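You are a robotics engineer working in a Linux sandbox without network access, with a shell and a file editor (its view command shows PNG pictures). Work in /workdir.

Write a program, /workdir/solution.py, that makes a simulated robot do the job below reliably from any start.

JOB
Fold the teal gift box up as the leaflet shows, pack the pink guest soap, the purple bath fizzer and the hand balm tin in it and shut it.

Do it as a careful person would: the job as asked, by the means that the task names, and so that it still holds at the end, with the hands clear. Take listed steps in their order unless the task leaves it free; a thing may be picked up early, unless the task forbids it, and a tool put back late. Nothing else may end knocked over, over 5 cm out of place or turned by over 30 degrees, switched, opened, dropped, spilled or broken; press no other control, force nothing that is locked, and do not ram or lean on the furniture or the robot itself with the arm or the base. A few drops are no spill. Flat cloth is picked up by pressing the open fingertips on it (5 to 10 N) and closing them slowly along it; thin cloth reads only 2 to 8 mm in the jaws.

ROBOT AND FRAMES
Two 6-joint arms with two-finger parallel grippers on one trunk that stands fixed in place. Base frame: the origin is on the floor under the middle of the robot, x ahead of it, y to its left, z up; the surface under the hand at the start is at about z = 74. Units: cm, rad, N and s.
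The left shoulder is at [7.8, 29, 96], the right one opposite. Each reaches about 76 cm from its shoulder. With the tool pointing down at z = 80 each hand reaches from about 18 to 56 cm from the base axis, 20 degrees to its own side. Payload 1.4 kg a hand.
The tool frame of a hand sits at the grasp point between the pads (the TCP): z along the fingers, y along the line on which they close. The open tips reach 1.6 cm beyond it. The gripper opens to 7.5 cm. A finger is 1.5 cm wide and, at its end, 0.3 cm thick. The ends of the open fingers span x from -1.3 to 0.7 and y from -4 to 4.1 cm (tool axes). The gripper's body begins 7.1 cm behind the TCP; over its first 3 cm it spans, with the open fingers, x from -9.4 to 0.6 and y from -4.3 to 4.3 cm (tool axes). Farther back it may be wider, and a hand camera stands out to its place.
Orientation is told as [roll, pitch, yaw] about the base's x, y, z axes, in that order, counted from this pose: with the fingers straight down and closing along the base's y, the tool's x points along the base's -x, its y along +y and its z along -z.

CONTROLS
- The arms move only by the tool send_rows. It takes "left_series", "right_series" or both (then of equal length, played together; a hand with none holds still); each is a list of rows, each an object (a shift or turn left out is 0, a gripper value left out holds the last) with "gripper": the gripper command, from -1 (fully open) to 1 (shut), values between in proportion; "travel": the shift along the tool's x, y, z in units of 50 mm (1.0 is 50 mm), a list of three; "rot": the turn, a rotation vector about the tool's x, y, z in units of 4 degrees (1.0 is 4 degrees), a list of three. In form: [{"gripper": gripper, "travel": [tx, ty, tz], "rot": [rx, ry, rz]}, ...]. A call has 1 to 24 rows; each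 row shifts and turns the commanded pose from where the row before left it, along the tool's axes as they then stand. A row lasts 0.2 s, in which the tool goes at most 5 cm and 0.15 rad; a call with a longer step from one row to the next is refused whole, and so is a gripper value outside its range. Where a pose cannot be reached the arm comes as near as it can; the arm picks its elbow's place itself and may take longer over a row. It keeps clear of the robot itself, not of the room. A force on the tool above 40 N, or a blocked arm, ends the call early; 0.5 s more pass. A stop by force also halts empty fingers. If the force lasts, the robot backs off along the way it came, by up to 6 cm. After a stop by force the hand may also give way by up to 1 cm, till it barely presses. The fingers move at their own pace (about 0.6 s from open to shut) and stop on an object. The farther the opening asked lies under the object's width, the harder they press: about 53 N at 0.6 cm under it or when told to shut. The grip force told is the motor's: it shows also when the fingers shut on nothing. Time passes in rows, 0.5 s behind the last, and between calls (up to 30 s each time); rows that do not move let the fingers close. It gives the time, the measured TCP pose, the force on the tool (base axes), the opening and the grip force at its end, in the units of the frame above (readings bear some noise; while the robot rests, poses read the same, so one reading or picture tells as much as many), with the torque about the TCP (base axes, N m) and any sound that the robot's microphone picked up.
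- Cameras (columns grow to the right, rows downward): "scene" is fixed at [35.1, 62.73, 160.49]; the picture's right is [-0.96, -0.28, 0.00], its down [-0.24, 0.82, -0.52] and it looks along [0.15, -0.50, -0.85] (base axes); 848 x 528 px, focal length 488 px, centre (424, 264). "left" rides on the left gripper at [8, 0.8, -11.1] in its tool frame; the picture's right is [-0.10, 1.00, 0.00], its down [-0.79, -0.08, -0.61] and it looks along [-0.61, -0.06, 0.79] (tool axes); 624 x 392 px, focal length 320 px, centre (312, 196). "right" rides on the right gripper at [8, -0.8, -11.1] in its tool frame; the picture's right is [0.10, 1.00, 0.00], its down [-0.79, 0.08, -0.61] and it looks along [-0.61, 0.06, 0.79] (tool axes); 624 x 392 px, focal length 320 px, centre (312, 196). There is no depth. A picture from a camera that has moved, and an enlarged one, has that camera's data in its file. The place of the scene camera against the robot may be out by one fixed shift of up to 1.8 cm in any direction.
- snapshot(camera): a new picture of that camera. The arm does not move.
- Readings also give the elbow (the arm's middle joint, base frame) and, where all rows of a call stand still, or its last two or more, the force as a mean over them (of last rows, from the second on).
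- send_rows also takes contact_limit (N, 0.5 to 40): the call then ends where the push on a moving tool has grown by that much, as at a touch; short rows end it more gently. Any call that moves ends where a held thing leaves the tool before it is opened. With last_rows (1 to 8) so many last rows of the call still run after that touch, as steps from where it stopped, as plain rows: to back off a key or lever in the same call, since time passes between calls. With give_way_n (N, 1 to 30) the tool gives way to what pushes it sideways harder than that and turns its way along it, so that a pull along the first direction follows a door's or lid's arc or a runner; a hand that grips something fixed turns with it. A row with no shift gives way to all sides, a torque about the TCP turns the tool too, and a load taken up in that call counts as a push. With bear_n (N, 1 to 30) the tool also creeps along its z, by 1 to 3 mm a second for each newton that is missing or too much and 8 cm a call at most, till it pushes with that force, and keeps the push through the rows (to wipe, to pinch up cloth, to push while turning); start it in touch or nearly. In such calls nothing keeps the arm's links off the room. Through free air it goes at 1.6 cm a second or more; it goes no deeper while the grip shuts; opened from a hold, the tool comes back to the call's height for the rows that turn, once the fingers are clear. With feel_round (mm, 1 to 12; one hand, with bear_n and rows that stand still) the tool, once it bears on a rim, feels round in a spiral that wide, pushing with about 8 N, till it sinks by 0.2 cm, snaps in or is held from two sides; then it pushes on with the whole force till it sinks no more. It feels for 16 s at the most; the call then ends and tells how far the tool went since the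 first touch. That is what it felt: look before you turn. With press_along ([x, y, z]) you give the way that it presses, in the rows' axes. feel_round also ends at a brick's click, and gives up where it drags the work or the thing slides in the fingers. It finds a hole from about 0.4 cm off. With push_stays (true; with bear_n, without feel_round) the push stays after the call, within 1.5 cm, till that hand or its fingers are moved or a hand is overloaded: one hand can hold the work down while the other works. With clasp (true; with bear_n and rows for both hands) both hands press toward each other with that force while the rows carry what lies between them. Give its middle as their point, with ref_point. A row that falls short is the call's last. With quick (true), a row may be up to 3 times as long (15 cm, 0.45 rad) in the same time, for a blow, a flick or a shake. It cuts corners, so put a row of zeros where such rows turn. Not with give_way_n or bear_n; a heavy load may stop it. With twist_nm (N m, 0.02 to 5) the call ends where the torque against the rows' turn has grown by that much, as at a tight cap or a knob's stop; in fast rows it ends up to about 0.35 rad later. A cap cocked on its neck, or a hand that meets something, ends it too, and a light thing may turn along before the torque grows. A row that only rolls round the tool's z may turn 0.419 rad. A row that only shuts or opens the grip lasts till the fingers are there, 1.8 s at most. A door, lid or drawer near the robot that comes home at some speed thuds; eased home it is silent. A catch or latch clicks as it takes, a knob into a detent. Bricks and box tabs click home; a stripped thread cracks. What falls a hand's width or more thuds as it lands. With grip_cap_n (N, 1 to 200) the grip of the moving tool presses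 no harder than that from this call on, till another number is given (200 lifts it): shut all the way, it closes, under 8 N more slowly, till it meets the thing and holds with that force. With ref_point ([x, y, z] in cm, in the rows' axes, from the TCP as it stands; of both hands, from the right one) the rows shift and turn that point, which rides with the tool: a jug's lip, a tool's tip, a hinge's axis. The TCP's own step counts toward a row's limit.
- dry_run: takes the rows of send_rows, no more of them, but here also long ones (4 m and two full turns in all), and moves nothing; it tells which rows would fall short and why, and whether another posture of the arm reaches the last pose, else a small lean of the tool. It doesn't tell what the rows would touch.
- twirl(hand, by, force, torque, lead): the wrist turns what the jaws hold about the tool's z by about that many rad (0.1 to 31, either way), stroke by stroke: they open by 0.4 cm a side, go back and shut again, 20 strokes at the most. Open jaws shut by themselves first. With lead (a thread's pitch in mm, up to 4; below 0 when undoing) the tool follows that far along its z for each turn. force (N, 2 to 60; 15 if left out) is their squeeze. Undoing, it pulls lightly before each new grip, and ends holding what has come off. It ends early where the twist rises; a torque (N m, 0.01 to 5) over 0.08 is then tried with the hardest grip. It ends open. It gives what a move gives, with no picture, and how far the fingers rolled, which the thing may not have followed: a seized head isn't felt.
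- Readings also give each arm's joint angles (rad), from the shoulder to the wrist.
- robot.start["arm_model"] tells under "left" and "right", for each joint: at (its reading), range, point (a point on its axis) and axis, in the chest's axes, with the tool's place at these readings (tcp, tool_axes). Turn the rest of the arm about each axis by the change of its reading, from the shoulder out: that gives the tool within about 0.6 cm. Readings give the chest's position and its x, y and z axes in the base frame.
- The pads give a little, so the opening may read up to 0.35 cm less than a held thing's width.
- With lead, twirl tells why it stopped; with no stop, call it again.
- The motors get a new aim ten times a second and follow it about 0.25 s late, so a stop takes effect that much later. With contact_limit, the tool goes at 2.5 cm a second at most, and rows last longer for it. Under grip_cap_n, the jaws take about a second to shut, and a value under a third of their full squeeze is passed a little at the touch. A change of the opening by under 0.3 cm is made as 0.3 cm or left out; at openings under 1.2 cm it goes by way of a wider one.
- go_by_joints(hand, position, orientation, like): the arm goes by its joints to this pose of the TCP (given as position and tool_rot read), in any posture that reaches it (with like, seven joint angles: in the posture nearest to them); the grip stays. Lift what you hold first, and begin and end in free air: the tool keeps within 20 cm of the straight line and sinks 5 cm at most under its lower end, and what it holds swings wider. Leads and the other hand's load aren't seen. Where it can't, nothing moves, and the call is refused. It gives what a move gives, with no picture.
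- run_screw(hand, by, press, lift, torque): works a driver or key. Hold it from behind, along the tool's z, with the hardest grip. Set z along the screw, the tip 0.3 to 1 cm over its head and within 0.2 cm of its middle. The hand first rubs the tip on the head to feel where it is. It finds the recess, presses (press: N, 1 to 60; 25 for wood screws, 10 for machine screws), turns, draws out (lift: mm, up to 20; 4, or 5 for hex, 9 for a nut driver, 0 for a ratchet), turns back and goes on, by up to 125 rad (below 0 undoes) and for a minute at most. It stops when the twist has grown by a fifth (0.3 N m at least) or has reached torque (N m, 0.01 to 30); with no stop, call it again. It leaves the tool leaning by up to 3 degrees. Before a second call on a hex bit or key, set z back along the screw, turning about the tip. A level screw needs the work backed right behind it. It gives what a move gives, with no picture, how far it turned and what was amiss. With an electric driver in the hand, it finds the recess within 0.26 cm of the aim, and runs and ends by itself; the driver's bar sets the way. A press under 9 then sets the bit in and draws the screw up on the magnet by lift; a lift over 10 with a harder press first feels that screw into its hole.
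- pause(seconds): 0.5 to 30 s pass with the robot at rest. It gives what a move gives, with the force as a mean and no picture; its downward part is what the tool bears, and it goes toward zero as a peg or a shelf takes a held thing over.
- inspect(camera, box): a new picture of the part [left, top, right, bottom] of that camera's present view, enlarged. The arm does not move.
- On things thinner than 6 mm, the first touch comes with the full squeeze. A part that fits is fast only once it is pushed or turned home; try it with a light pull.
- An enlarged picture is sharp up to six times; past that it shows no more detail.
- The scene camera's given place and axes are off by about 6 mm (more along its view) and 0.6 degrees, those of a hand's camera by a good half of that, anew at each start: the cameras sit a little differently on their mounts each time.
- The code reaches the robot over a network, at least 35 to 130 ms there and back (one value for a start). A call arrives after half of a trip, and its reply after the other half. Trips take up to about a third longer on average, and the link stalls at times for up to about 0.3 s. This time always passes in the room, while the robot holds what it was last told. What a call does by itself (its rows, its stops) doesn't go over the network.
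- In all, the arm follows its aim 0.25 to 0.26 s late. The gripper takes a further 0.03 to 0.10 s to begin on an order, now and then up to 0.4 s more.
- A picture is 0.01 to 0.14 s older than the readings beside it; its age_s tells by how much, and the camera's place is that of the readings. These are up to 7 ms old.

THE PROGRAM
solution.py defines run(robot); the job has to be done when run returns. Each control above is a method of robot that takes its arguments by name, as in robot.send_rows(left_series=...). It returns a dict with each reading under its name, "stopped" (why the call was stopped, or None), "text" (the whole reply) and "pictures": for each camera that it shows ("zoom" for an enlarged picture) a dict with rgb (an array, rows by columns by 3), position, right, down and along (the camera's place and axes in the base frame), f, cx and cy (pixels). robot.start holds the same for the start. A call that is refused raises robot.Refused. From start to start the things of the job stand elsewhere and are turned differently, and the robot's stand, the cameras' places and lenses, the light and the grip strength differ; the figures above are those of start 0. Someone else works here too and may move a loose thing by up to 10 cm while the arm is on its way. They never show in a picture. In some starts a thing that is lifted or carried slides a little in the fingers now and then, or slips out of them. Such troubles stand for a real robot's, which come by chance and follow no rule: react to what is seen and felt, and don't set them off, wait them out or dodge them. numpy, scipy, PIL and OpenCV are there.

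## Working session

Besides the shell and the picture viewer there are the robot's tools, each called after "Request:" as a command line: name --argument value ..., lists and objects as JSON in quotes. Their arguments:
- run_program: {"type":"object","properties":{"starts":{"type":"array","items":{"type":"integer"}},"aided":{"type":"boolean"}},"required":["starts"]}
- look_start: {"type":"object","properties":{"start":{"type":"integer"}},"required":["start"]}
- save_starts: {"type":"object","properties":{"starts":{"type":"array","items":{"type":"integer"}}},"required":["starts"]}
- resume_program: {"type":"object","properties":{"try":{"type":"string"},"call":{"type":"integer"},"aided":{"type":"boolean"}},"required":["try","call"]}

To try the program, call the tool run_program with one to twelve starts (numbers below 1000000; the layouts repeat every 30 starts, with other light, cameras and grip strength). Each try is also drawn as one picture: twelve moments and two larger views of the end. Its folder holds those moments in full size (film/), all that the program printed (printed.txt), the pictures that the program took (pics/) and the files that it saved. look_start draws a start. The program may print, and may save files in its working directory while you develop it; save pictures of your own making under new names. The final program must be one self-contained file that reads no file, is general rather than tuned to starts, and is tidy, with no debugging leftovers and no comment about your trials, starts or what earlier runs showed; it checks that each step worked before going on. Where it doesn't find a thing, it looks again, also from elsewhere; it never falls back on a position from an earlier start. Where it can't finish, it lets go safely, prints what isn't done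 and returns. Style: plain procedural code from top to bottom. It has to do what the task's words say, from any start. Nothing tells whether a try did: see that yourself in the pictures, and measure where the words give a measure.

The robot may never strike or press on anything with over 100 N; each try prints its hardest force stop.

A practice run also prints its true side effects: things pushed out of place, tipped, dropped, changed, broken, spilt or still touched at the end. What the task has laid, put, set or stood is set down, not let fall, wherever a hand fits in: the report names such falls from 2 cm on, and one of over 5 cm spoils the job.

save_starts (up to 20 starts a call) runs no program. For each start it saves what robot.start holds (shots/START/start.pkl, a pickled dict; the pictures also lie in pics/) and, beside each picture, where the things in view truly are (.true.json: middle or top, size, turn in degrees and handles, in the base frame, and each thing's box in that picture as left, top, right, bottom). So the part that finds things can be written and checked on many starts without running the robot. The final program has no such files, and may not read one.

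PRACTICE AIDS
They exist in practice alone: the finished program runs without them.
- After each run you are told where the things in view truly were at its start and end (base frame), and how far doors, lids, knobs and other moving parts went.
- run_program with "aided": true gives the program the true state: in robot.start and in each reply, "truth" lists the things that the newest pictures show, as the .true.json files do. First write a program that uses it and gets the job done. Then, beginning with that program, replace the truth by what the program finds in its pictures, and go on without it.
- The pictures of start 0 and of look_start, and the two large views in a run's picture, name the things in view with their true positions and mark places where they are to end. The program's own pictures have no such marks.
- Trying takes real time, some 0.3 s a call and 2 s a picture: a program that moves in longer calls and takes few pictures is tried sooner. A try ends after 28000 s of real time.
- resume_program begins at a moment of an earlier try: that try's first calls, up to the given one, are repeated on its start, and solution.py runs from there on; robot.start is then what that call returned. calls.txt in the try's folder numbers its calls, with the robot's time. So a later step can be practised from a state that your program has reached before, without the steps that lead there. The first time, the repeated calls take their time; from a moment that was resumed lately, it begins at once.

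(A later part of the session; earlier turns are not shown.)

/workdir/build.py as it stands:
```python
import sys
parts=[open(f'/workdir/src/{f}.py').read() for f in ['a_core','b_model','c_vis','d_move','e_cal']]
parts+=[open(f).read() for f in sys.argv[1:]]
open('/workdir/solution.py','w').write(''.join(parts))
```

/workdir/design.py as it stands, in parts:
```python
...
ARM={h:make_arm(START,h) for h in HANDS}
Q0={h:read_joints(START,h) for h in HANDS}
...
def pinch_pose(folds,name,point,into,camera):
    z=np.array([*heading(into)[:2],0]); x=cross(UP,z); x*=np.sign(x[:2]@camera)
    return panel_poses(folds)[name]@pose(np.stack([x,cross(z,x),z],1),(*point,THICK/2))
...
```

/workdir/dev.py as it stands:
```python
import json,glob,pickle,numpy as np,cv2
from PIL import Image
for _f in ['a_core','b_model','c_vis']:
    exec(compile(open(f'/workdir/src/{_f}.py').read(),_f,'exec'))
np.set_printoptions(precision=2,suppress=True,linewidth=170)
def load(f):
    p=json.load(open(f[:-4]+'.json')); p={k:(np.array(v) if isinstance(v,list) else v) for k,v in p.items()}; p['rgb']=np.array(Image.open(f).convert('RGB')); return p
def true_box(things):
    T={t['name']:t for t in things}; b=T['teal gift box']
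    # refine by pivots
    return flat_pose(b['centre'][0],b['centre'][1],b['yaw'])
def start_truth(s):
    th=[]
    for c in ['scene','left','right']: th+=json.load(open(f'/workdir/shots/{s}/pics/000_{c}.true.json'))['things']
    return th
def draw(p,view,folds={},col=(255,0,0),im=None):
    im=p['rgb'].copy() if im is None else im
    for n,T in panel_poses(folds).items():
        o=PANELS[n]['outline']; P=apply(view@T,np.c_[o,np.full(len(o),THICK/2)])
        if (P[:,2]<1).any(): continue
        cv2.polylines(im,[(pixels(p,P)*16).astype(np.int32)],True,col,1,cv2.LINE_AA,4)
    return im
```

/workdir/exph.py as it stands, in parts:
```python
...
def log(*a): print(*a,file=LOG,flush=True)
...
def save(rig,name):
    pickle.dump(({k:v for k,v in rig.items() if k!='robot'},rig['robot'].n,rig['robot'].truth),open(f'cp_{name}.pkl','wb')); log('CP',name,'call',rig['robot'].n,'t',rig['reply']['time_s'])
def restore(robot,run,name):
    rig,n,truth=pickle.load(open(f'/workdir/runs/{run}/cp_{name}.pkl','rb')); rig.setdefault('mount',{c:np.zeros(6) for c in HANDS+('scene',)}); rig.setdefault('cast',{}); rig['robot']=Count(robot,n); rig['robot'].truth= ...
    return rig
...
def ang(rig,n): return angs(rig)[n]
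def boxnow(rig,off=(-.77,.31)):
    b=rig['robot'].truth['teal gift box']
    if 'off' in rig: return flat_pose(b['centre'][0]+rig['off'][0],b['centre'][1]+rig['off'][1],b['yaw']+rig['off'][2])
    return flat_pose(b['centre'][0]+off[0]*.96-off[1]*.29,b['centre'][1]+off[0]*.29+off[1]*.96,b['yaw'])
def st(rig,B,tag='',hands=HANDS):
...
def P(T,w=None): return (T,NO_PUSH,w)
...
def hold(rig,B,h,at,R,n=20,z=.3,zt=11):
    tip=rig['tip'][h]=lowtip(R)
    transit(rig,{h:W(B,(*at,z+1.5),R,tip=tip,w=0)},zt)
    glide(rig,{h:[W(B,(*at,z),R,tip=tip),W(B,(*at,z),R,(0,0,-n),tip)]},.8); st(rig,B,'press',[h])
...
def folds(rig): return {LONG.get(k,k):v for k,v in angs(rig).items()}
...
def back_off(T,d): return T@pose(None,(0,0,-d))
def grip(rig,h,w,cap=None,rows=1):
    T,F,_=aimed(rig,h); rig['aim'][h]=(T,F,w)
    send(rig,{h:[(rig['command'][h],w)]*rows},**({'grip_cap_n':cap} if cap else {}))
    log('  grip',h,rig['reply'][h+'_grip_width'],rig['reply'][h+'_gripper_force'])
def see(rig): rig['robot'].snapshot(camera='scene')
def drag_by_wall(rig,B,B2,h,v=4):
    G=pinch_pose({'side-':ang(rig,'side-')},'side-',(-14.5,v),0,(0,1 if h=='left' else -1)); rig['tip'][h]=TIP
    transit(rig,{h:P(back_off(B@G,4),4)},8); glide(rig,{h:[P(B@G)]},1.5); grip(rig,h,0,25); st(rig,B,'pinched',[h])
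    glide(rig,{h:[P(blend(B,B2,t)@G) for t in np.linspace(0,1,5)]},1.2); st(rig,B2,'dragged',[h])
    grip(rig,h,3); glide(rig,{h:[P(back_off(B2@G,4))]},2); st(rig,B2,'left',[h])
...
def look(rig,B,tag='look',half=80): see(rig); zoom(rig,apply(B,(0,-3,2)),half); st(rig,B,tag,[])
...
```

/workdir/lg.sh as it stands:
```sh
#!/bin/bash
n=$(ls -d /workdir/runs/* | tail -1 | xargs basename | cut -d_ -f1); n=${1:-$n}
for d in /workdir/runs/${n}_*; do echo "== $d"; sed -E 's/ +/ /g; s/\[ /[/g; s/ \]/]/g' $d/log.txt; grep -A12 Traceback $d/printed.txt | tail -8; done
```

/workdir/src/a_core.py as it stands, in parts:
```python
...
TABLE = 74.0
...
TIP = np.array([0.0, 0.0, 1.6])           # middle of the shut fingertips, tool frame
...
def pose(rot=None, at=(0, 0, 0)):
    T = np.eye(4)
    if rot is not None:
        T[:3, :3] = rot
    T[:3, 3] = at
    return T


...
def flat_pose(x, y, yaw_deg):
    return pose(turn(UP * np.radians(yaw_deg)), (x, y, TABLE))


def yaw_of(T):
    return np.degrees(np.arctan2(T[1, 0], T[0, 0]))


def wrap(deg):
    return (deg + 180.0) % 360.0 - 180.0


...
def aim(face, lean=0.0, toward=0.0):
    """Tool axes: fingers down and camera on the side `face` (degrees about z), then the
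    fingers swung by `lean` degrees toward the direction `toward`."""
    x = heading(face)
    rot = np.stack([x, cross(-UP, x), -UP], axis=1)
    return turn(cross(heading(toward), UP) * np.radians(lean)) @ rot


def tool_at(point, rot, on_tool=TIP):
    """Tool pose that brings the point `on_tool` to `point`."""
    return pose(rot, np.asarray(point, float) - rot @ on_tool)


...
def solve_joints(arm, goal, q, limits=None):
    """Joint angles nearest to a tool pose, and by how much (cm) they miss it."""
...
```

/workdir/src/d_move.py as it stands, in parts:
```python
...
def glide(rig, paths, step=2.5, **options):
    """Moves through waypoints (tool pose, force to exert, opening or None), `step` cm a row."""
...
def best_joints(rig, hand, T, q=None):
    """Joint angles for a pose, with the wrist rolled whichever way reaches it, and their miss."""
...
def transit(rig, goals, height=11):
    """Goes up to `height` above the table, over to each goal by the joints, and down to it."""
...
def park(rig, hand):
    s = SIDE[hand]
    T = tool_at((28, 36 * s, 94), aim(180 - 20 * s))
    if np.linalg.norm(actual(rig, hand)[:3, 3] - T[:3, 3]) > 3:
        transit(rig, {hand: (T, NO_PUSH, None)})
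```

```bash
cd /workdir; ./lg.sh | grep -v sight | cut -c1-170
```

```text
== /workdir/runs/039_start4
scene [43.5 11.5] 21.0 0.88981485 0.05831051
 misfits [0.87 0.82 1.72 0.86 1.36 0.88 1.15 0.98 1.19 1.84 1.33 1.46] {'left': array([232.71, 158.75, 400.41, 145.]), 'right': array([221.06, 148.5 , 391.39, 163.])}
 left [-0.62 -0.03 -0.27 -1.23 -0.07 -0.27] [-0.39 0.05 -0.2] [-0.4 0.05 -0.03] 0.06602055
 right [-0.21 0.22 -0.18 -1.85 0.01 1.24] [0.27 -0.01 -0.26] [-0.25 0.01 -0.] 0.072007775
box [45.65 10.18] 20.95949932677149 off [0.85 0.18 -0.04] t 51.7
CP cal call 26 t 51.7
64 press R[-11.56 -1.18 0.37] F[-0.2 0.2 -12.6] box[0. 0.] 0 t0 
70 slide L[15.02 2.36 0.21] F[-4.2 0.2 -1.2] box[0. 0.] 0 t0 
71 in L[15.01 2.32 0.29] F[-4.7 -0. -1.4] box[0. 0.] 0 t0 
74 tilt L[12.06 2.38 11.93] F[-5.1 0.5 0.7] box[-1.1 -0.] 0 t27 side-=26.8 back=7.8 front=1.1 side+=5.4
77 down L[14.79 2.46 2.22] F[-4.2 -0.6 -0.9] box[-0.1 0.] 0 t4 side-=4.5 back=0.4 side+=1.7
78 off L[16.41 2.33 2.27] F[-0.7 0.1 0.4] box[-0.1 0.] 0 t3 side-=3.4 side+=1.4
80 free box[0. 0.] 0 t0 side-=6.5 back=-0.0 front=0.8
84 press L[11.43 1.09 0.54] F[-0.1 -0. -12.9] box[-0.1 0.] 0 t0 side+=-0.0
90 slide R[-14.81 -2.24 0.03] F[3.5 0.6 -3.1] box[0. 0.] 0 t0 
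91 in R[-14.81 -2.29 -0.] F[4.7 0.1 -1.7] box[0. 0.] 0 t0 
94 tilt R[-11.04 -2.52 12.19] F[3.8 0.2 -0.5] box[1.1 0.] 0 t27 side-=18.4 back=7.8 side+=27.0 wing+=3.2
97 down R[-14.48 -2.52 2.3] F[5.1 1.5 -3.3] box[0.1 -0.] 1 t4 side-=14.3 back=0.3 side+=3.8 wing+=2.1
98 off R[-15.96 -2.8 2.26] F[0.2 0.4 -0.5] box[0.1 -0.] 1 t3 side-=9.9 side+=3.3
99 free box[-0. -0.1] 1 t0 back=-0.0 side+=6.3 wing+=1.4
CP tilted call 49 t 99.3
105 press L[3.02 2.08 0.51] F[-0.4 0. -20.6] box[0. 0.] -0 t0 
110 slide R[-14.53 -3.07 -0.01] F[3.4 0.3 -3.7] box[0. 0.] -0 t0 side-=7.7
111 in R[-14.55 -3.09 -0.01] F[5.5 0.1 -2.3] box[0. 0.] -0 t0 
113 up20 R[-14.12 -3.13 1.66] F[6. -0.1 3.5] box[0.1 -0.] -0 t0 side-=27.6
114 up35 R[-13.22 -3.15 2.96] F[4.3 -0.3 3.1] box[0.1 0.1] -0 t0 side-=43.7
116 up80 R[-9.73 -3.17 4.71] F[4. 1. -1.8] box[0.1 0.1] -0 t0 side-=88.3
118 arc138 at133 r4.5 R[-6.26 -3.12 3.38] F[3.5 0.7 -4.5] box[0.1 0.1] -0 t0 be-=-1.8 side-=135.5 fe-=-1.9 front=0.3
119 force12 from133 R[-6.01 -3.1 3.06] F[6.3 0.2 -10.3] box[0.1 0.1] -0 t0 be-=-12.3 side-=140.9 fe-=-12.3
120 force17 from138 R[-5.76 -3.03 2.78] F[7.8 -0.1 -14.9] box[0.1 0.1] -0 t0 be-=-24.8 side-=146.0 fe-=-24.8
121 force21 from143 R[-5.45 -3.03 2.39] F[7.9 -0.5 -18.4] box[0.1 0.1] -0 t0 be-=-46.3 side-=152.4 fe-=-46.3
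122 force25 from150 R[-5.12 -2.98 1.83] F[6.9 -1. -22.] box[0.1 0.1] -0 t0 be-=-78.2 side-=161.2 fe-=-78.3
123 force29 from158 R[-5.22 -3.03 1.38] F[5.6 -0.7 -28.3] box[0.1 0.1] -0 t0 be-=-78.9 side-=161.8 fe-=-78.9
125 arc140 at147 r4.5 R[-5.5 -3.06 2.61] F[0.4 -0.9 0.1] box[0.1 0.1] -0 t0 be-=-46.7 side-=148.7 fe-=-46.7
127 arc75 at73 r4.2 R[-10.52 -3.26 4.13] F[0.4 0. -0.3] box[0.1 0.1] -0 t0 be-=-40.8 side-=91.2 fe-=-40.8
137 press R[-2.17 0.75 0.54] F[0.2 -0.2 -21.7] box[-0. -0.1] -0 t0 side-=89.6 wing-=1.4
144 slide L[14.83 3.4 0.27] F[-3.7 -0.1 -2.] box[-0. -0.1] -0 t0 
145 in L[14.81 3.42 0.26] F[-5.1 0. -1.4] box[-0.1 -0.1] -0 t0 
147 up20 L[14.33 3.42 2.15] F[-5.8 0. 2.2] box[-0.1 -0.1] -0 t0 side+=27.4
148 up35 L[13.9 3.47 2.79] F[-5. 0.5 2.8] box[-0.1 -0.1] -0 t0 side+=36.6
150 up80 L[11.18 3.45 4.77] F[-4.1 -0.4 -0.7] box[-0.1 -0.1] -0 t0 side+=73.3
151 arc138 at135 r4.3 L[6.52 3.3 3.47] F[-3.7 0.3 -3.6] box[-0.1 -0.1] -0 t0 be+=-2.9 side+=136.1 fe+=-3.0
153 force12 from135 L[6.23 3.28 3.07] F[-6.7 0.8 -9.5] box[-0.1 -0.1] -0 t0 be+=-16.2 side+=142.7 fe+=-16.2
154 force17 from141 L[6.02 3.33 2.74] F[-8.2 0.8 -14.8] box[-0.1 -0.1] -0 t0 be+=-30.3 side+=148.1 fe+=-30.4
155 force21 from146 L[5.44 3.38 1.89] F[-8.8 1.3 -17.2] box[-0.1 -0.1] -0 t0 be+=-69.4 side+=159.5 fe+=-69.4
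157 arc140 at149 r4.2 L[5.93 3.54 2.59] F[-1.8 0.5 -0.3] box[-0.1 -0.1] -0 t0 be+=-48.3 side+=149.3 fe+=-48.4
159 arc75 at74 r4.5 L[10.78 3.39 4.73] F[-0. -0.3 -0.4] box[-0.1 -0.1] -0 t0 be+=-36.2 side+=86.6 fe+=-36.2
CP sides call 82 t 158.6
== /workdir/runs/039_start48
scene [39. 13.5] 18.0 0.8627429 0.047112286
 misfits [0.91 0.85 1.19 0.71 1.55 0.91 0.76 1.39 0.95 3.5 1.26 2.03] {'left': array([223.31, 161.75, 393.91, 147.]), 'right': array([230.26, 142.25, 398.52, 157.])}
 left [-1.26 0.14 0.42 3.06 1.2 6.16] [-0.06 0.01 0.02] [0.1 0.26 0.06] 0.070591986
 right [0.43 0.2 0.31 -0. -1.63 -4.92] [-0.04 0.12 -0.42] [-0.74 -0.13 -0.1] 0.04276836
box [40.62 12.23] 17.72801255220953 off [-0.98 0.63 0.73] t 48.3
CP cal call 26 t 48.3
60 press R[-11.66 -1.08 0.33] F[0. 0. -12.2] box[0. 0.] -0 t0 
66 slide L[14.95 2.31 0.11] F[-3.4 0.1 -2.2] box[0. 0.] -0 t0 
67 in L[14.92 2.27 0.1] F[-4.7 0.3 -1.2] box[0. 0.] -0 t0 
70 tilt L[12.02 2.18 12.09] F[-5.2 0.9 -0.1] box[-1.2 0.1] -0 t28 side-=27.4 back=7.9 front=1.2 side+=5.5
73 down L[14.81 2.35 2.13] F[-4.4 -0.2 -1.3] box[-0.1 0.] -0 t4 side-=4.5 back=0.4 side+=1.6
74 off L[16.38 2.11 2.39] F[-0.4 0. -0.] box[-0.1 0.] -0 t3 side-=3.5
75 free box[-0.1 0.] -0 t0 side-=6.6 back=-0.0 front=0.8 side+=1.2
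80 press L[11.32 0.97 0.22] F[0.6 -0.3 -11.4] box[0. 0.] 0 t0 side+=-0.0
86 slide R[-14.73 -2.34 0.04] F[3.4 0.5 -3.1] box[0. 0.] 0 t0 
86 in R[-14.7 -2.38 0.1] F[4.7 0.3 -2.1] box[0. 0.] 0 t0 
90 tilt R[-10.96 -2.61 12.] F[3.3 -0.4 0.7] box[1. -0.] 0 t27 side-=18.6 back=7.6 side+=26.5 wing+=3.3
92 down R[-14.42 -2.57 2.11] F[4.7 1.1 -2.1] box[0.1 -0.] 0 t3 side-=14.6 back=0.1 side+=3.3 wing+=2.1
93 off R[-16.13 -2.55 1.97] F[0.1 -0.2 0.8] box[0.1 -0.] 0 t3 side-=10.1
95 free box[0.1 -0.] 0 t0 side+=6.2 wing+=1.4
CP tilted call 49 t 94.9
100 press L[2.87 2.02 0.24] F[1.4 -0.7 -19.8] box[0. 0.] 0 t0 
105 slide R[-14.48 -3.28 0.05] F[3.4 0.8 -3.9] box[0. 0.] 0 t0 side-=9.8
106 in R[-14.56 -3.35 0.04] F[5.6 0.4 -2.2] box[0. 0.] 0 t0 
108 up20 R[-13.94 -3.38 1.76] F[4.9 -0.8 4.3] box[0. 0.] 0 t0 side-=29.7
109 up35 R[-13.03 -3.38 2.98] F[3.2 -0.5 4.3] box[0. 0.] 0 t0 side-=46.0
111 up80 R[-9.67 -3.15 4.85] F[3.6 0.5 -1.8] box[0. 0.] 0 t0 side-=87.9
113 arc138 at134 r4.5 R[-6.23 -3.03 3.4] F[3.1 -0.2 -3.8] box[0. 0.] 0 t0 side-=135.1 be-=-1.1 fe-=-1.2 front=0.3
114 force12 from134 R[-6.01 -2.93 3.03] F[6. -0.5 -9.2] box[0. 0.] 0 t0 side-=140.8 be-=-11.1 fe-=-11.1
115 force17 from139 R[-5.75 -2.85 2.81] F[7.3 -0.9 -14.1] box[0. 0.] 0 t0 side-=145.2 be-=-22.8 fe-=-22.8
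116 force21 from143 R[-5.54 -2.8 2.5] F[7.9 -1.3 -17.6] box[0. 0.] 0 t0 side-=150.4 be-=-39.1 fe-=-39.2
117 force25 from148 R[-5.1 -2.72 1.79] F[7. -2.1 -19.8] box[0. 0.] 0 t0 side-=161.0 be-=-77.4 fe-=-77.4
118 force29 from159 R[-5.48 -2.86 1.21] F[5.1 -1.5 -26.7] box[0. 0.] 0 t0 side-=161.6 be-=-78.9 fe-=-78.9
120 arc140 at145 r4.6 R[-5.53 -3.09 2.81] F[0.2 -1.3 0.5] box[0. 0.] 0 t0 side-=146.5 be-=-40.2 fe-=-40.2
122 arc75 at72 r4.2 R[-10.58 -3.38 4.13] F[0.2 -0.2 0.5] box[0. 0.] 0 t0 side-=90.4
131 press R[-2.26 1.16 0.41] F[-0. -0.7 -20.6] box[0. 0.] 0 t0 side-=89.0 wing-=1.4
138 slide L[14.87 3.36 0.14] F[-3.7 0.1 -2.1] box[0. 0.] 0 t0 
139 in L[14.87 3.32 0.13] F[-5.5 0.6 -0.9] box[0. 0.] 0 t0 side+=6.9
141 up20 L[14.47 3.3 1.94] F[-6.5 0.8 2.7] box[-0.1 0.] 0 t0 side+=26.3
142 up35 L[13.84 3.36 2.8] F[-5.3 0.8 2.7] box[-0.1 0.] 0 t0 side+=38.0
143 up80 L[11.28 3.37 4.61] F[-4.3 0.1 -0.6] box[-0.1 0.] 0 t0 side+=73.0
145 arc138 at136 r4.4 L[6.43 3.26 3.35] F[-3.1 0.2 -3.9] box[-0.1 0.] 0 t0 side+=136.3 be+=-3.2 fe+=-3.2
146 force12 from136 L[6.18 3.14 2.94] F[-5.6 0.2 -9.6] box[-0.1 0.] 0 t0 side+=141.6 be+=-13.4 fe+=-13.4
147 force17 from142 L[5.74 3.14 2.51] F[-6.7 0.3 -14.2] box[-0.1 0.] 0 t0 side+=146.7 be+=-26.5 fe+=-26.5
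148 force21 from150 L[5.42 3.14 2.02] F[-6. 0. -19.2] box[-0.1 0.] 0 t0 side+=153.4 be+=-49.6 fe+=-49.6
149 force25 from157 L[5.12 3.2 1.4] F[-4.9 -0.1 -23.2] box[-0.1 0.] 0 t0 side+=161.4 be+=-78.9 fe+=-78.9
151 arc140 at147 r4.7 L[5.72 3.35 2.81] F[-1.4 0.4 -0.9] box[-0.1 0.] 0 t0 side+=146.2 be+=-38.9 fe+=-39.0
153 arc75 at77 r4.4 L[10.63 3.16 4.59] F[-0. 0.1 -0.2] box[-0.1 0.] 0 t0 side+=88.3 fe+=-38.7
CP sides call 83 t 152.7
== /workdir/runs/039_start6
scene [42. 10.] 24.000000000000004 0.92916656 0.03267443
 misfits [0.45 0.8 1.47 0.71 1.52 0.92 1.12 1.04 1.75 0.72 1.4 1.55] {'left': array([222.66, 164.5 , 397.08, 149.75]), 'right': array([225.41, 146. , 393.2 , 160.])}
 left [-0.88 -0.04 -0.13 -1.55 -2.25 -0.51] [-0.09 -0.16 0.33] [-0.01 0.09 0.06] 0.050077617
 right [0.21 0.2 -0.04 -1.37 2.29 -0.56] [0.19 0.07 -0.37] [-0.47 -0.26 -0.11] 0.04933977
box [42.51 10.37] 22.36428564671053 off [0.71 -0.33 0.36] t 49.5
CP cal call 26 t 49.5
61 press R[-11.42 -1.18 0.41] F[-0.5 0.5 -12.3] box[0. 0.] -0 t0 
67 slide L[15.04 2.37 0.12] F[-4. 0.2 -1.6] box[0. 0.] -0 t0 
68 in L[15.03 2.37 0.09] F[-5.1 0.6 -0.7] box[0. 0.] -0 t0 
72 tilt L[12.03 2.41 11.97] F[-5.1 0.6 0.2] box[-1.2 -0.] -0 t28 side-=27.2 back=7.9 front=1.2 side+=5.4
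74 down L[14.82 2.52 1.98] F[-4.5 -0.4 -0.9] box[-0.1 0.] 1 t4 side-=4.2 back=0.4 side+=1.6
75 off L[16.44 2.26 2.02] F[-0.4 0. 0.2] box[-0.1 0.] 1 t3 side-=3.4 side+=1.3
77 free box[-0.1 0.] 1 t0 side-=6.4 back=-0.0 front=0.8
82 press L[11.32 1.17 0.33] F[-0. 0.6 -12.2] box[0. 0.] -0 t0 side+=-0.0 be+=0.6 fe+=0.9
87 slide R[-15.01 -2.21 0.05] F[3.9 0.7 -3.9] box[0. 0.] -0 t0 
88 in R[-14.82 -2.22 0.06] F[4.6 0.1 -2.1] box[0. 0.] -0 t0 
91 tilt R[-11.14 -2.49 11.94] F[3.6 -0.2 0.3] box[1.1 -0.] -0 t27 side-=18.8 back=7.6 side+=26.2 wing+=3.1
94 down R[-14.52 -2.48 2.02] F[4.7 0.9 -2.4] box[0.1 -0.] -0 t3 side-=14.3 back=0.1 side+=3.0 wing+=2.0
94 off R[-16.44 -2.94 1.7] F[0.2 0.1 -0.1] box[0.1 -0.] -0 t3 side-=10.0
96 free box[0.1 -0.1] -0 t0 side+=6.1 wing+=1.4
CP tilted call 49 t 96.1
101 press L[2.75 2.11 0.41] F[-0.1 0.9 -20.5] box[0. 0.] -0 t0 
107 slide R[-14.55 -3.46 0.06] F[3.6 1.3 -4.8] box[0. 0.] -0 t0 side-=9.4
108 in R[-14.6 -3.51 0.03] F[5.1 0.3 -1.4] box[0. 0.] -0 t0 
109 up20 R[-14.04 -3.54 1.75] F[5.4 -0.8 3.7] box[0. 0.] -0 t0 side-=29.5
110 up35 R[-13.03 -3.55 2.99] F[3.5 -0.9 3.9] box[0. 0.1] -0 t0 side-=46.1
112 up80 R[-9.94 -3.51 4.61] F[3.7 0.5 -1.6] box[0. 0.1] -0 t0 side-=86.0
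114 arc138 at133 r4.0 R[-6.65 -3.47 3.06] F[3.7 0.1 -4.2] box[0. 0.1] -0 t0 side-=135.3 be-=-1.3 fe-=-1.4 front=0.3
116 force12 from133 R[-6.41 -3.39 2.88] F[5.8 -0.5 -9.2] box[0. 0.1] -0 t0 side-=139.9 be-=-9.9 fe-=-9.9
116 force17 from137 R[-6.2 -3.31 2.63] F[7.3 -0.5 -13.5] box[0. 0.1] -0 t0 side-=144.7 be-=-21.3 fe-=-21.4
118 force21 from142 R[-5.98 -3.33 2.32] F[8. -0.3 -17.7] box[0. 0.1] -0 t0 side-=149.7 be-=-36.7 fe-=-36.7
118 force25 from147 R[-5.58 -3.27 1.65] F[6.7 -1.1 -20.] box[0. 0.1] -0 t0 side-=161.0 be-=-77.1 fe-=-77.2
120 force29 from158 R[-5.7 -3.35 1.19] F[4.7 -0.3 -27.3] box[0. 0.1] -0 t0 side-=161.7 be-=-78.9 fe-=-78.9
122 arc140 at146 r4.1 R[-5.96 -3.42 2.43] F[0.7 -1.5 0.3] box[0. 0.1] -0 t0 side-=148.4 be-=-45.5 fe-=-45.6
123 arc75 at70 r4.0 R[-10.68 -3.84 3.89] F[-0.1 -0.2 0.4] box[0. 0.1] -0 t0 side-=90.5 be-=-40.2 fe-=-40.2
133 press R[-2.06 0.92 0.55] F[-0.1 0.4 -21.6] box[0. 0.] -0 t0 wing-=1.3
140 slide L[14.99 3.36 0.09] F[-4. 0.2 -1.8] box[0. 0.] -0 t0 
141 in L[14.98 3.34 0.11] F[-5.4 0.2 -1.2] box[0. 0.] -0 t0 side+=6.5
142 up20 L[14.55 3.43 1.82] F[-6. 0.1 2.8] box[0. 0.] -0 t0 side+=25.9
144 up35 L[13.98 3.43 2.73] F[-5.1 0.4 2.9] box[0. 0.] -0 t0 side+=37.8
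145 up80 L[11.36 3.32 4.67] F[-3.9 -0.4 -1.2] box[0. 0.] -0 t0 side+=73.2
147 arc138 at135 r4.1 L[6.87 3.24 3.14] F[-3.7 0.5 -3.] box[0. 0.] -0 t0 front=0.0 side+=135.5 be+=-1.8 fe+=-1.8
148 force12 from135 L[6.74 3.23 2.94] F[-6.7 1. -9.7] box[0. 0.] -0 t0 side+=140.4 be+=-10.7 fe+=-10.7
149 force17 from138 L[6.34 3.31 2.53] F[-8.8 1.3 -13.7] box[0. 0.] -0 t0 side+=145.4 be+=-22.6 fe+=-22.6
150 force21 from146 L[6.12 3.27 2.25] F[-8.6 1.4 -19.2] box[0. 0.] -0 t0 side+=150.7 be+=-40.0 fe+=-40.0
151 force25 from151 L[5.79 3.23 1.55] F[-8.8 2.3 -21.6] box[-0. -0.1] -0 t0 side+=161.3 be+=-78.3 fe+=-78.3
153 arc140 at146 r4.1 L[6.33 3.38 2.53] F[-2. 0.9 -0.2] box[-0. -0.1] -0 t0 side+=147.5 be+=-42.6 fe+=-42.7
155 arc75 at74 r4.6 L[11.02 3.38 4.62] F[-0. -0.3 -0.8] box[-0. -0.1] -0 t0 side+=88.1 be+=-38.4 fe+=-38.4
CP sides call 83 t 154.6
```

```bash
cd /workdir && for r in 028 029; do sed -n '/^def run/,$p' runs/${r}_start18/solution.py; ./lg.sh $r | cut -c1-150 | head -32; done
```

```text
def run(robot):
    rig=restore(robot,'027_start18','sides'); B=boxnow(rig)
    away(rig,'left'); away(rig,'right')
    hold(rig,B,'left',(1,10.5),aim(90,30,270),8)
    ear(rig,B,'right',-1,-1,aim(235,20,55),(60,100,135,160,175))
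    ear(rig,B,'right',1,-1,aim(205,30,25),(150,),back=110)
    transit(rig,{'right':W(B,(0,-14,12),aim(235,20,55))})
    away(rig,'left')
    hold(rig,B,'right',(1,-11),aim(250,30,70),8)
    ear(rig,B,'left',1,1,aim(125,20,305),(150,),back=110)
    ear(rig,B,'left',-1,1,swing(aim(90,20,270),8,180),(150,),back=110)
    save(rig,'ears')
    away(rig,'left'); away(rig,'right')
    rig['robot'].snapshot(camera='scene'); zoom(rig,apply(B,(0,0,2)),90); st(rig,B,'end',[])
== /workdir/runs/028_start18
102 press L[0.75 10.63 0.] F[0.3 0.2 -5.9] box[0. 0.] 0 t0 side+=67.7
109 ear60 want[-8.1 -10.35 4.37] R[-9.07 -10.87 4.14] F[1.2 1.3 -0.3] box[0. 0.1] 0 t1 side-=96.9 fe-=15.1 front=-0.0 back=1.3
111 rest box[0. 0.1] 0 t0 side-=69.0 fe-=2.1 back=-0.0
115 ear100 want[-7.28 -7.86 4.69] R[-9.02 -9.09 4.2] F[1.2 2.3 -0.5] box[0. 0.1] 0 t0 side-=102.7 fe-=10.7 front=-1.3 back=0.3 top=0.5 inner=0.3
117 rest box[0. 0.1] 0 t0 side-=77.8 fe-=7.4 front=-0.0 back=-0.0
119 ear135 want[-7.95 -5.66 4.43] R[-8.72 -6.82 4.34] F[0.2 2. -1.5] box[0. 0.1] 0 t0 side-=70.9 fe-=128.4
122 rest box[0. 0.1] 0 t0 side-=64.6 fe-=67.1
125 ear160 want[-9.11 -4.54 3.98] R[-9.4 -4.77 3.88] F[-0.7 0.2 -0.] box[0. 0.1] 0 t0 side-=55.5 fe-=150.4
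127 rest box[0. 0.1] 0 t0 side-=55.8 fe-=87.1
129 ear175 want[-9.98 -4.17 3.65] R[-10.32 -4.24 3.48] F[-0.4 0.1 -0.2] box[0. 0.1] 0 t0 side-=50.5 fe-=165.3
132 rest box[0. 0.1] 0 t0 side-=53.9 fe-=95.7
140 ear150 want[8.68 -4.92 4.2] R[9.18 -4.94 4.63] F[-0.5 0.2 -0.1] box[-0.1 0.] -1 t0 front=-0.9 top=0.9 inner=0.8 fe+=-0.7
142 rest box[-0.1 0.] -1 t0 
153 press R[0.42 -11.01 0.07] F[-0.1 0.1 -7.3] box[-0.1 0.] -1 t0 fe-=84.3 front=0.0
161 ear150 want[8.68 4.92 4.2] L[8.96 5.22 4.27] F[0.4 -0.7 -0.2] box[-0.1 0.] -1 t0 side+=55.6 be+=141.3
163 rest box[-0.1 0.] -1 t0 side+=56.0 be+=71.8
171 ear150 want[-9.66 4.92 4.32] L[-12. 7.7 4.82] F[1.2 -5.5 -9.2] box[0.1 -0.] -1 t0 side-=66.6 be-=1.3
174 rest box[0.1 -0.] -1 t0 side-=69.2
CP ears call 74 t 173.8
182 end box[0.1 -0.] -1 t0 
def run(robot):
    rig=restore(robot,'027_start18','sides'); B=boxnow(rig)
    away(rig,'left'); away(rig,'right')
    drag_by_wall(rig,B,flat_pose(40,10,0),'left'); see(rig); B=boxnow(rig); log(B[:3,3],yaw_of(B))
    save(rig,'dragged')
    hold(rig,B,'left',(0,11.5),aim(90,35,270),8)
    twist_ear(rig,B,'right',-1,-1,(45,90,125,75),a0=20)
    twist_ear(rig,B,'right',1,-1,(45,90,125,75),lean=18)
    transit(rig,{'right':W(B,(0,-14,12),aim(250,30,70))})
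    away(rig,'left')
    hold(rig,B,'right',(0,-11.5),aim(270,35,90),8)
    twist_ear(rig,B,'left',1,1,(45,90,125,75),lean=12)
    twist_ear(rig,B,'left',-1,1,(45,90,125,75),a0=10)
    away(rig,'left'); transit(rig,{'right':P(tool_at((32,-30,92),aim(230,0,0)))})
    see(rig); zoom(rig,apply(B,(0,0,2)),90); st(rig,B,'end',[])
    save(rig,'ears')
== /workdir/runs/029_start18
 grip left 0.23 24.8
104 pinched L[-10.9 3.93 3.03] F[-0.2 0.3 0.5] box[0.1 -0.1] -1 t0 side-=68.8 back=-0.2 side+=67.6
106 dragged L[-10.67 3.82 3.12] F[-0.1 0.1 -1.6] box[0.4 -0.] 0 t0 side-=67.6 side+=67.3
 grip left 3.04 0.0
108 left L[-12.41 4.18 6.51] F[-1.8 0.1 3.3] box[0.4 -0.] 0 t0 
[40.37 9.97 74.] 0.0
CP dragged call 55 t 107.9
113 press L[-0.33 11.75 -0.08] F[0.3 -0.1 -6.6] box[0. 0.] 0 t0 
 STOP 116.3 None ['right hand out of reach, approached as far as the arm can: row 14 (row 14: joint 6 at its end (1 is at the shoulder); short by 1.0 
 STOP 117.1 None ['right hand out of reach, approached as far as the arm can: row 1 (row 1: joint 6 at its end (1 is at the shoulder); short by 0.7 cm
117 around R[-11.12 -11.68 7.77] F[-0.2 0. -0.1] box[0. 0.] 0 t0 
 grip right 0.0 24.1
120 pinched R[-11.16 -11.75 7.68] F[-0.3 -0.1 0.2] box[0. 0.] 0 t0 
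 STOP 121.3 None ['right hand out of reach, approached as far as the arm can: row 3 (row 3: joint 6 at its end (1 is at the shoulder); short by 1.2 cm
121 to45 R[-10.01 -11.66 5.52] F[-0.2 0.1 -0.4] box[0. 0.] 0 t0 
124 to90 R[-6.46 -7.63 3.62] F[-0.4 -0.5 -0.3] box[0. 0.] 0 t0 
126 to125 R[-6.89 -5.79 3.59] F[-0.1 -0.3 -0.6] box[0. 0.] 0 t0 
129 to75 R[-6.84 -8.52 3.07] F[0.1 -0.2 1.2] box[0. 0.] 0 t0 
 grip right 3.0 0.0
131 left R[-6.95 -8.72 6.96] F[-0.3 -0.4 1.6] box[0. 0.] 0 t0 
 MISS right 1.1 [0.52 1.23 0.51 1.28 1.27 -1.02]
 MISS right 0.7 [0.54 1.36 0.4 1.26 1.27 -1.]
136 around R[11.1 -10.74 3.12] F[-0.3 -0.1 -0.4] box[0. 0.] 0 t0 
 grip right 0.23 57.5
139 pinched R[10.91 -10.25 2.91] F[0.2 -0.4 -0.1] box[0.5 -0.1] 1 t0 back=0.1 side+=86.7 fe+=2.6
142 to45 R[8.72 -9.8 3.03] F[-0.4 -0.3 1.2] box[0.3 -0.1] 1 t0 side+=84.9 fe+=46.3
144 to90 R[7.41 -7.79 3.32] F[0.1 -0.2 0.4] box[0.1 -0.1] 0 t0 side+=84.3 fe+=90.0
 MISS right 1.0 [0.68 1.29 0.51 1.29 1.83 1.28]
146 to125 R[6.89 -6.76 3.06] F[0. -0.1 0.5] box[-0.5 -0.2] -3 t0 back=-0.8 lid=0.6 side+=85.3 fe+=122.0
 MISS right 1.0 [0.68 1.29 0.51 1.29 1.83 1.28]
 MISS right 29.1 [0.67 2.03 0.06 1.51 1.76 0.83]
```

```bash
cd /workdir && cat > t.py <<'EOF'
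from design import *
def lim(h,m6=.15):
    s=ARM[h]['range']+(.08,-.08); s[2,0]=.7; s[5]=ARM[h]['range'][5]+(m6,-m6); return s
def path_ok(h,Ts):
    q=Q0[h].copy(); q[5]=0; n=len(Ts); mid=n//2; out=[None]*n
    q0,m=solve_joints(ARM[h],Ts[mid],q,lim(h))
    for rng in (range(mid,n),range(mid,-1,-1)):
        q=q0
        for k in rng: q,m=solve_joints(ARM[h],Ts[k],q,lim(h)); out[k]=m<.15
    return out
A=np.arange(-20,171,10)
for s,e,h,cam in ((1,-1,'right',1),(-1,-1,'right',-1)):
    sg='+-'[s<0]; name='front ear'+sg; print(name,h,cam)
    for x0 in (40,43):
      for y0 in (-6,0,6,12):
        row=''
        for yaw in (-15,0,15,30):
            B=flat_pose(x0,y0,yaw); best=None
            for lean in (0,15,30):
                Ts=[B@pinch_pose({'side'+sg:88,name:a},name,(s*14.4,e*10.9),(180+e*lean) if s>0 else -e*lean,(0,e*cam)) for a in A]
                ok=np.array(path_ok(h,Ts))
                if not ok[10]: continue
                lo=hi=10
                while lo>0 and ok[lo-1]: lo-=1
                while hi<len(A)-1 and ok[hi+1]: hi+=1
                sc=min(A[hi],160)-max(A[lo],0)
                if best is None or sc>best[0]: best=(sc,lean,A[lo],A[hi])
            row+=f' | yaw{yaw}: '+(f'l{best[1]:2d} {best[2]:3d}..{best[3]}' if best else '-')
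        print(x0,y0,row)
EOF
python3 t.py
```

```text
front ear+ right 1
40 -6  | yaw-15: l 0 -20..160 | yaw0: l 0 -20..170 | yaw15: l 0 -20..170 | yaw30: l15  20..170
40 0  | yaw-15: l 0 -20..160 | yaw0: l 0 -20..170 | yaw15: l15   0..150 | yaw30: l30  20..150
40 6  | yaw-15: l 0 -20..150 | yaw0: l15 -20..130 | yaw15: l30  10..130 | yaw30: l30  40..130
40 12  | yaw-15: l15 -20..110 | yaw0: l30 -10..110 | yaw15: l30  20..110 | yaw30: l30  60..100
43 -6  | yaw-15: l 0 -20..160 | yaw0: l 0 -20..170 | yaw15: l15  10..160 | yaw30: l30  30..160
43 0  | yaw-15: l 0 -20..160 | yaw0: l15 -10..140 | yaw15: l30  10..140 | yaw30: l30  40..140
43 6  | yaw-15: l15 -20..130 | yaw0: l30   0..120 | yaw15: l30  20..120 | yaw30: l30  50..120
43 12  | yaw-15: l30 -20..100 | yaw0: l30  10..100 | yaw15: l30  40..90 | yaw30: -
front ear- right -1
40 -6  | yaw-15: l30  10..170 | yaw0: l15   0..170 | yaw15: l 0 -20..170 | yaw30: l 0 -20..170
40 0  | yaw-15: l15  30..170 | yaw0: l15  10..170 | yaw15: l 0 -10..170 | yaw30: l 0 -20..170
40 6  | yaw-15: l 0  40..170 | yaw0: l 0  20..170 | yaw15: l 0   0..170 | yaw30: l 0 -20..170
40 12  | yaw-15: l 0  50..170 | yaw0: l 0  30..170 | yaw15: l 0  10..170 | yaw30: l 0 -10..170
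43 -6  | yaw-15: l 0  20..170 | yaw0: l 0   0..170 | yaw15: l 0 -20..170 | yaw30: l 0 -20..170
43 0  | yaw-15: l 0  30..170 | yaw0: l 0  10..170 | yaw15: l 0 -10..170 | yaw30: l 0 -20..170
43 6  | yaw-15: l 0  40..170 | yaw0: l 0  20..170 | yaw15: l 0   0..170 | yaw30: l 0 -20..170
43 12  | yaw-15: l 0  50..170 | yaw0: l 0  30..170 | yaw15: l 0  10..170 | yaw30: l 0 -10..170
```

```bash
cd /workdir && cat >> exph.py <<'EOF'
ITEMS={'soap':'pink guest soap','fizzer':'purple bath fizzer','tin':'hand balm tin'}
def move_item(rig,name,to,yaw_to=None,z_to=0,h='right'):
    see(rig); t=rig['robot'].truth[ITEMS[name]]; at=np.r_[np.array(t['centre'][:2])+rig['off'][:2],TABLE+.5]; rig['tip'][h]=TIP
    best=None
    for lean in (0,12,24,36):
        for face in ([t['yaw'],t['yaw']+180] if name=='soap' else [180,200,160,220]):
            for tw in (0,180):
                T=tool_at(at,aim(face,lean,face+tw)); q,m=best_joints(rig,h,T)
                f2=face if yaw_to is None else face+wrap(2*(yaw_to-t['yaw']))/2
                T2=tool_at((*to,TABLE+.55+z_to),aim(f2,lean,f2+tw)); q2,m2=best_joints(rig,h,T2)
                if best is None and m<.1 and m2<.1 and min(q[2],q2[2])>.8: best=(T,T2)
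    T,T2=best; up=pose(None,(0,0,4))
    transit(rig,{h:P(up@T,7.5)},8); glide(rig,{h:[P(T)]},1.5); grip(rig,h,0,15)
    transit(rig,{h:P(up@T2)},8); glide(rig,{h:[P(T2)]},1.5); grip(rig,h,6.5); glide(rig,{h:[P(up@up@T2)]},3)
def twist_ear(rig,B,h,s,e,tops,side=88):
    sg='+-'[s<0]; name=('front' if e<0 else 'back')+' ear'+sg; rig['tip'][h]=TIP; S=ang(rig,'side'+sg); A=folds(rig)[name]
    def G(a,S): return B@pinch_pose({'side'+sg:S,name:a},name,(s*14.4,e*10.9),90+s*90,(0,e*s))
    for a0 in np.arange(A,60,4):
        T=G(a0,side); T[:3,3]=G(A,S)[:3,3]
        if best_joints(rig,h,back_off(T,2))[1]<.3: break
    log('  ear',name,A,a0)
    transit(rig,{h:P(back_off(T,4),4.5)},8); glide(rig,{h:[P(T)]},1.5); grip(rig,h,0,20); st(rig,B,'pinched',[h])
    a=a0
    for top in tops:
        glide(rig,{h:[P(G(x,side)) for x in np.linspace(a,top,int(abs(top-a)/15)+2)]},1.5); st(rig,B,f'to{top}',[h]); a=top
    grip(rig,h,2.5); glide(rig,{h:[P(back_off(G(a,side),4))]},2); st(rig,B,'left',[h])
EOF
cat > exp.py <<'EOF'

def run(robot):
    rig=restore(robot,'039_start48','sides'); B=boxnow(rig)
    park(rig,'right'); park(rig,'left')
    move_item(rig,'soap',(33,-34),0); move_item(rig,'fizzer',(43,-35)); park(rig,'right')
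    drag_by_wall(rig,B,flat_pose(40,0,0),'left'); see(rig); B=boxnow(rig); log(B[:3,3],yaw_of(B))
    save(rig,'dragged')
    hold(rig,B,'left',(0,17),aim(90,35,270),10)
    twist_ear(rig,B,'right',-1,-1,(160,90)); B=boxnow(rig)
    twist_ear(rig,B,'right',1,-1,(160,90))
    park(rig,'left'); B=boxnow(rig)
    hold(rig,B,'right',(0,-16.5),aim(270,35,90),12)
    twist_ear(rig,B,'left',1,1,(160,90)); B=boxnow(rig)
    twist_ear(rig,B,'left',-1,1,(160,90))
    save(rig,'ears')
    look(rig,B)
EOF
python3 build.py exph.py exp.py && python3 mock.py 18 039_start48 sides
```

```text
  MISS right 16.0 [ 0.65  1.16  0.55  1.06  1.56 -0.25]
  MISS right 16.0 [ 0.65  1.16  0.55  1.06  1.56 -0.25]
  MISS right 16.1 [ 0.65  1.24  0.55  1.01  1.56 -0.24]
  MISS right 14.7 [ 0.68  1.23  0.55  1.13  1.56 -0.2 ]
  MISS right 14.7 [0.68 1.23 0.55 1.13 1.56 0.06]
  MISS right 14.7 [0.67 1.23 0.55 1.13 1.56 0.32]
  MISS right 14.8 [0.66 1.23 0.55 1.13 1.56 0.58]
  MISS right 14.9 [0.66 1.23 0.55 1.14 1.55 0.84]
  MISS right 15.0 [0.66 1.24 0.55 1.15 1.55 1.1 ]
  MISS right 15.2 [0.65 1.24 0.55 1.16 1.55 1.36]
126 left L[-6.9   7.9   7.38] F[-0.   0.   0.1] box[0. 0.] 0 t0 
CP ears call 145 t 125.95
126 look box[0. 0.] 0 t0 
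done 126.14999999999999 cpu 2.5225636959075928
```

Request:
resume_program --try "039_start48" --call 83 --aided true

```text
start 48: the program ran to its end; ended at 305 s after 64 calls; force stops 0; side effects: wb box inner is still touched; picture: runs/040_start48/film.png
truly, at the start (base frame, cm): teal gift box middle [41.6, 11.6, 74.1], turned 17.0 degrees; pink guest soap middle [29.4, -14.4, 75.2], turned -113.0 degrees; teal gift box inside top [41.5, 11.8, 74.3], turned 17.0 degrees; purple bath fizzer middle [48.6, -14.2, 75.1], turned 37.0 degrees; hand balm tin middle [52.4, -26.2, 75.0], turned 71.0 degrees; teal gift box left side middle [29.8, 8.0, 74.1], turned to 0.0 degrees (shut 90.0, open 0.0); teal gift box left back ear middle [26.7, 18.3, 74.1], turned to 0.0 degrees (shut 90.0, open 0.0); teal gift box left front ear middle [32.9, -2.3, 74.1], turned to -0.0 degrees (shut 90.0, open 0.0); teal gift box back wall middle [38.4, 22.0, 74.1], turned to -0.0 degrees (shut 90.0, open 0.0); teal gift box front wall middle [44.7, 1.2, 74.1], turned to -0.0 degrees (shut 90.0, open 0.0); teal gift box left lid wing middle [24.5, 28.9, 74.1], turned to 0.0 degrees (shut 90.0, open 0.0); teal gift box wall top middle [45.6, -1.6, 74.1], turned to -0.0 degrees (shut 90.0, open 0.0); teal gift box inner wall middle [46.4, -4.4, 74.1], turned to -0.0 degrees (shut 90.0, open 0.0); teal gift box lid middle [35.4, 31.8, 74.1], turned to 0.0 degrees (shut 90.0, open 0.0); teal gift box right side middle [53.3, 15.2, 74.1], turned to 0.0 degrees (shut 90.0, open 0.0); teal gift box right back ear middle [50.2, 25.5, 74.1], turned to 0.0 degrees (shut 90.0, open 0.0)
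truly, at the end (base frame, cm): teal gift box middle [38.1, 0.3, 74.2], turned -1.0 degrees; pink guest soap middle [33.2, -34.2, 75.2], turned 179.0 degrees; teal gift box inside top [38.1, 0.5, 74.3], turned -1.0 degrees; purple bath fizzer middle [43.7, -35.5, 75.1], turned 37.0 degrees; hand balm tin middle [52.4, -26.2, 75.0], turned 71.0 degrees; teal gift box inner wall middle [37.9, -16.5, 74.1], turned to 0.2 degrees (shut 90.0, open 0.0); teal gift box wall top middle [37.9, -13.5, 74.2], turned to 0.3 degrees (shut 90.0, open 0.0); teal gift box left back ear middle [31.3, 8.6, 76.9], turned to 82.2 degrees (shut 90.0, open 0.0); teal gift box front wall middle [38.0, -10.5, 74.2], turned to -0.7 degrees (shut 90.0, open 0.0); teal gift box left front ear middle [31.1, -7.9, 76.9], turned to 80.4 degrees (shut 90.0, open 0.0); teal gift box left side middle [28.3, 0.4, 76.8], turned to 88.0 degrees (shut 90.0, open 0.0); teal gift box back wall middle [38.2, 11.1, 74.2], turned to 0.2 degrees (shut 90.0, open 0.0); teal gift box right front ear middle [45.5, -8.6, 77.3], turned to 69.7 degrees (shut 90.0, open 0.0); teal gift box right back ear middle [45.7, 9.1, 77.3], turned to 68.9 degrees (shut 90.0, open 0.0); teal gift box left lid wing middle [27.1, 21.9, 74.2], turned to 1.3 degrees (shut 90.0, open 0.0); teal gift box lid middle [38.3, 21.4, 74.1], turned to 0.0 degrees (shut 90.0, open 0.0)
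truly, parts that move: teal gift box left side turns from 90 (shut) to 0 (open) degrees: 0 at the start, 0 to 161.6 on the way, 88 at the end; teal gift box left back ear turns from 90 (shut) to 0 (open) degrees: 0 at the start, -78.9 to 159.3 on the way, 82.2 at the end; teal gift box left front ear turns from 90 (shut) to 0 (open) degrees: -0 at the start, -78.9 to 155.1 on the way, 80.4 at the end; teal gift box back wall turns from 90 (shut) to 0 (open) degrees: -0 at the start, -2 to 7.9 on the way, 0.2 at the end; teal gift box front wall turns from 90 (shut) to 0 (open) degrees: -0 at the start, -2.4 to 1.2 on the way, -0.7 at the end; teal gift box left lid wing turns from 90 (shut) to 0 (open) degrees: 0 at the start, 0 to 1.4 on the way, 1.3 at the end; teal gift box wall top turns from 90 (shut) to 0 (open) degrees: -0 at the start, -0.1 to 0.6 on the way, 0.3 at the end; teal gift box inner wall turns from 90 (shut) to 0 (open) degrees: -0 at the start, -0 to 1.3 on the way, 0.2 at the end
```

```bash
cd /workdir; ./lg.sh | cut -c1-170
```

```text
== /workdir/runs/040_start48
 grip right 4.99 12.6
 grip right 6.49 0.0
 grip right 4.71 13.6
 grip right 6.51 0.0
 grip left 0.23 24.6
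202 pinched L[-9.82 3.94 3.44] F[0.2 0.2 -0.4] box[0.1 -0.] 0 t0 
205 dragged L[-9.82 4.16 3.56] F[0.1 0.1 -0.7] box[-0.2 0.6] 1 t0 side-=88.5 front=0.0 side+=87.5
 grip left 3.04 0.0
207 left L[-9.9 4.14 7.07] F[-0.5 0.1 1.6] box[-0.2 0.6] 1 t0 
[39.82 0.63 74.] 0.7280125522095311
CP dragged call 110 t 206.7
212 press L[-0.06 17.11 0.31] F[0.6 -0.4 -9.8] box[0. 0.] -0 t0 
 ear front ear- -40.2 15.799999999999997
 grip right 0.23 25.4
222 pinched R[-10.25 -9.8 3.75] F[-1.5 0.6 -1.9] box[-0.8 -0.1] -2 t0 side-=84.2 fe-=16.0 back=-0.3 front=0.9 lid=0.4
227 to160 R[-9.04 -5.88 3.74] F[1.1 0.4 -1.8] box[-0.4 -0.1] -1 t0 side-=87.9 be-=-34.7 fe-=155.1 back=-0.0 lid=0.0
229 to90 R[-7.71 -7.97 3.79] F[1.2 0.2 -2.] box[-0.4 -0.1] -1 t0 fe-=91.3
 grip right 2.53 0.0
231 left R[-7.1 -7.78 7.21] F[0.3 -0.4 1.] box[-0.4 -0.1] -1 t0 fe-=80.8
 ear front ear+ -38.7 -38.7
 grip right 0.25 19.5
242 pinched R[11.64 -10.09 3.23] F[-0. -0.1 0.] box[-0.1 -0.1] -0 t0 lid=0.5 side+=88.9
249 to160 R[6.13 -6.62 3.4] F[2.6 3.2 -1.] box[-1.5 0.7] -8 t0 back=-1.5 front=0.6 lid=1.1 side+=80.0 be+=-36.0 fe+=130.0
252 to90 R[5.76 -8.28 4.07] F[1. 0.2 -2.] box[-1.1 0.7] -7 t1 back=-2.0 lid=2.8 side+=78.9 fe+=83.9
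 grip right 2.46 0.5
254 left R[6.89 -7.85 7.14] F[0.2 -0.2 0.5] box[-1.1 0.7] -7 t0 back=-1.7 front=0.2 lid=1.4 side+=79.6 be+=-35.5 fe+=70.0
265 press R[-0.64 -16.77 0.13] F[0.1 0.1 -11.4] box[0. 0.] -0 t0 side-=87.6 fe-=80.5
 ear back ear+ -35.5 -35.5
 grip left 0.23 57.9
274 pinched L[11.97 10.39 2.81] F[-0.2 0. 0.2] box[-0.1 0.1] -0 t1 back=0.6 front=-2.4 top=0.5 inner=1.3 lid=-0.0 side+=85.8 be+=-35.8
281 to160 L[4.75 6.56 3.24] F[3.5 -3.2 -0.] box[-2.1 -0.5] 10 t0 back=-0.0 front=0.0 top=-0.1 inner=0.1 side+=78.9 be+=128.6
284 to90 L[5.48 8.25 3.54] F[1.2 0. -0.5] box[-0.8 -0.5] 7 t1 back=-1.1 front=0.7 side+=78.5 be+=84.1
 grip left 2.46 0.0
286 left L[6.73 7.94 6.98] F[-0.2 0.4 1.2] box[-0.8 -0.5] 7 t0 back=-0.1 front=0.0 be+=69.0
 ear back ear- -34.7 5.299999999999997
 grip left 0.21 58.2
294 pinched L[-10.54 10.68 3.19] F[-1.8 -0.8 1.7] box[-0.7 0.1] 2 t0 side-=85.9 be-=5.7 fe+=69.7
300 to160 L[-8.54 3.98 3.3] F[0.2 1.5 0.1] box[-0.3 0.1] -0 t0 side-=87.7 be-=159.3 back=0.5 front=-1.8 top=0.6 inner=0.7
303 to90 L[-6.3 7.57 3.23] F[-0.6 0.5 1.3] box[-0.3 0.1] -0 t0 side-=88.0 be-=90.8 back=0.2 front=-0.7 top=0.3 inner=0.2
 grip left 2.55 0.0
305 left L[-7.06 8. 7.12] F[0.1 -0. 1.5] box[-0.3 0.1] -0 t0 be-=82.2
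CP ears call 145 t 304.6
305 look box[-0.3 0.1] -0 t0 
```

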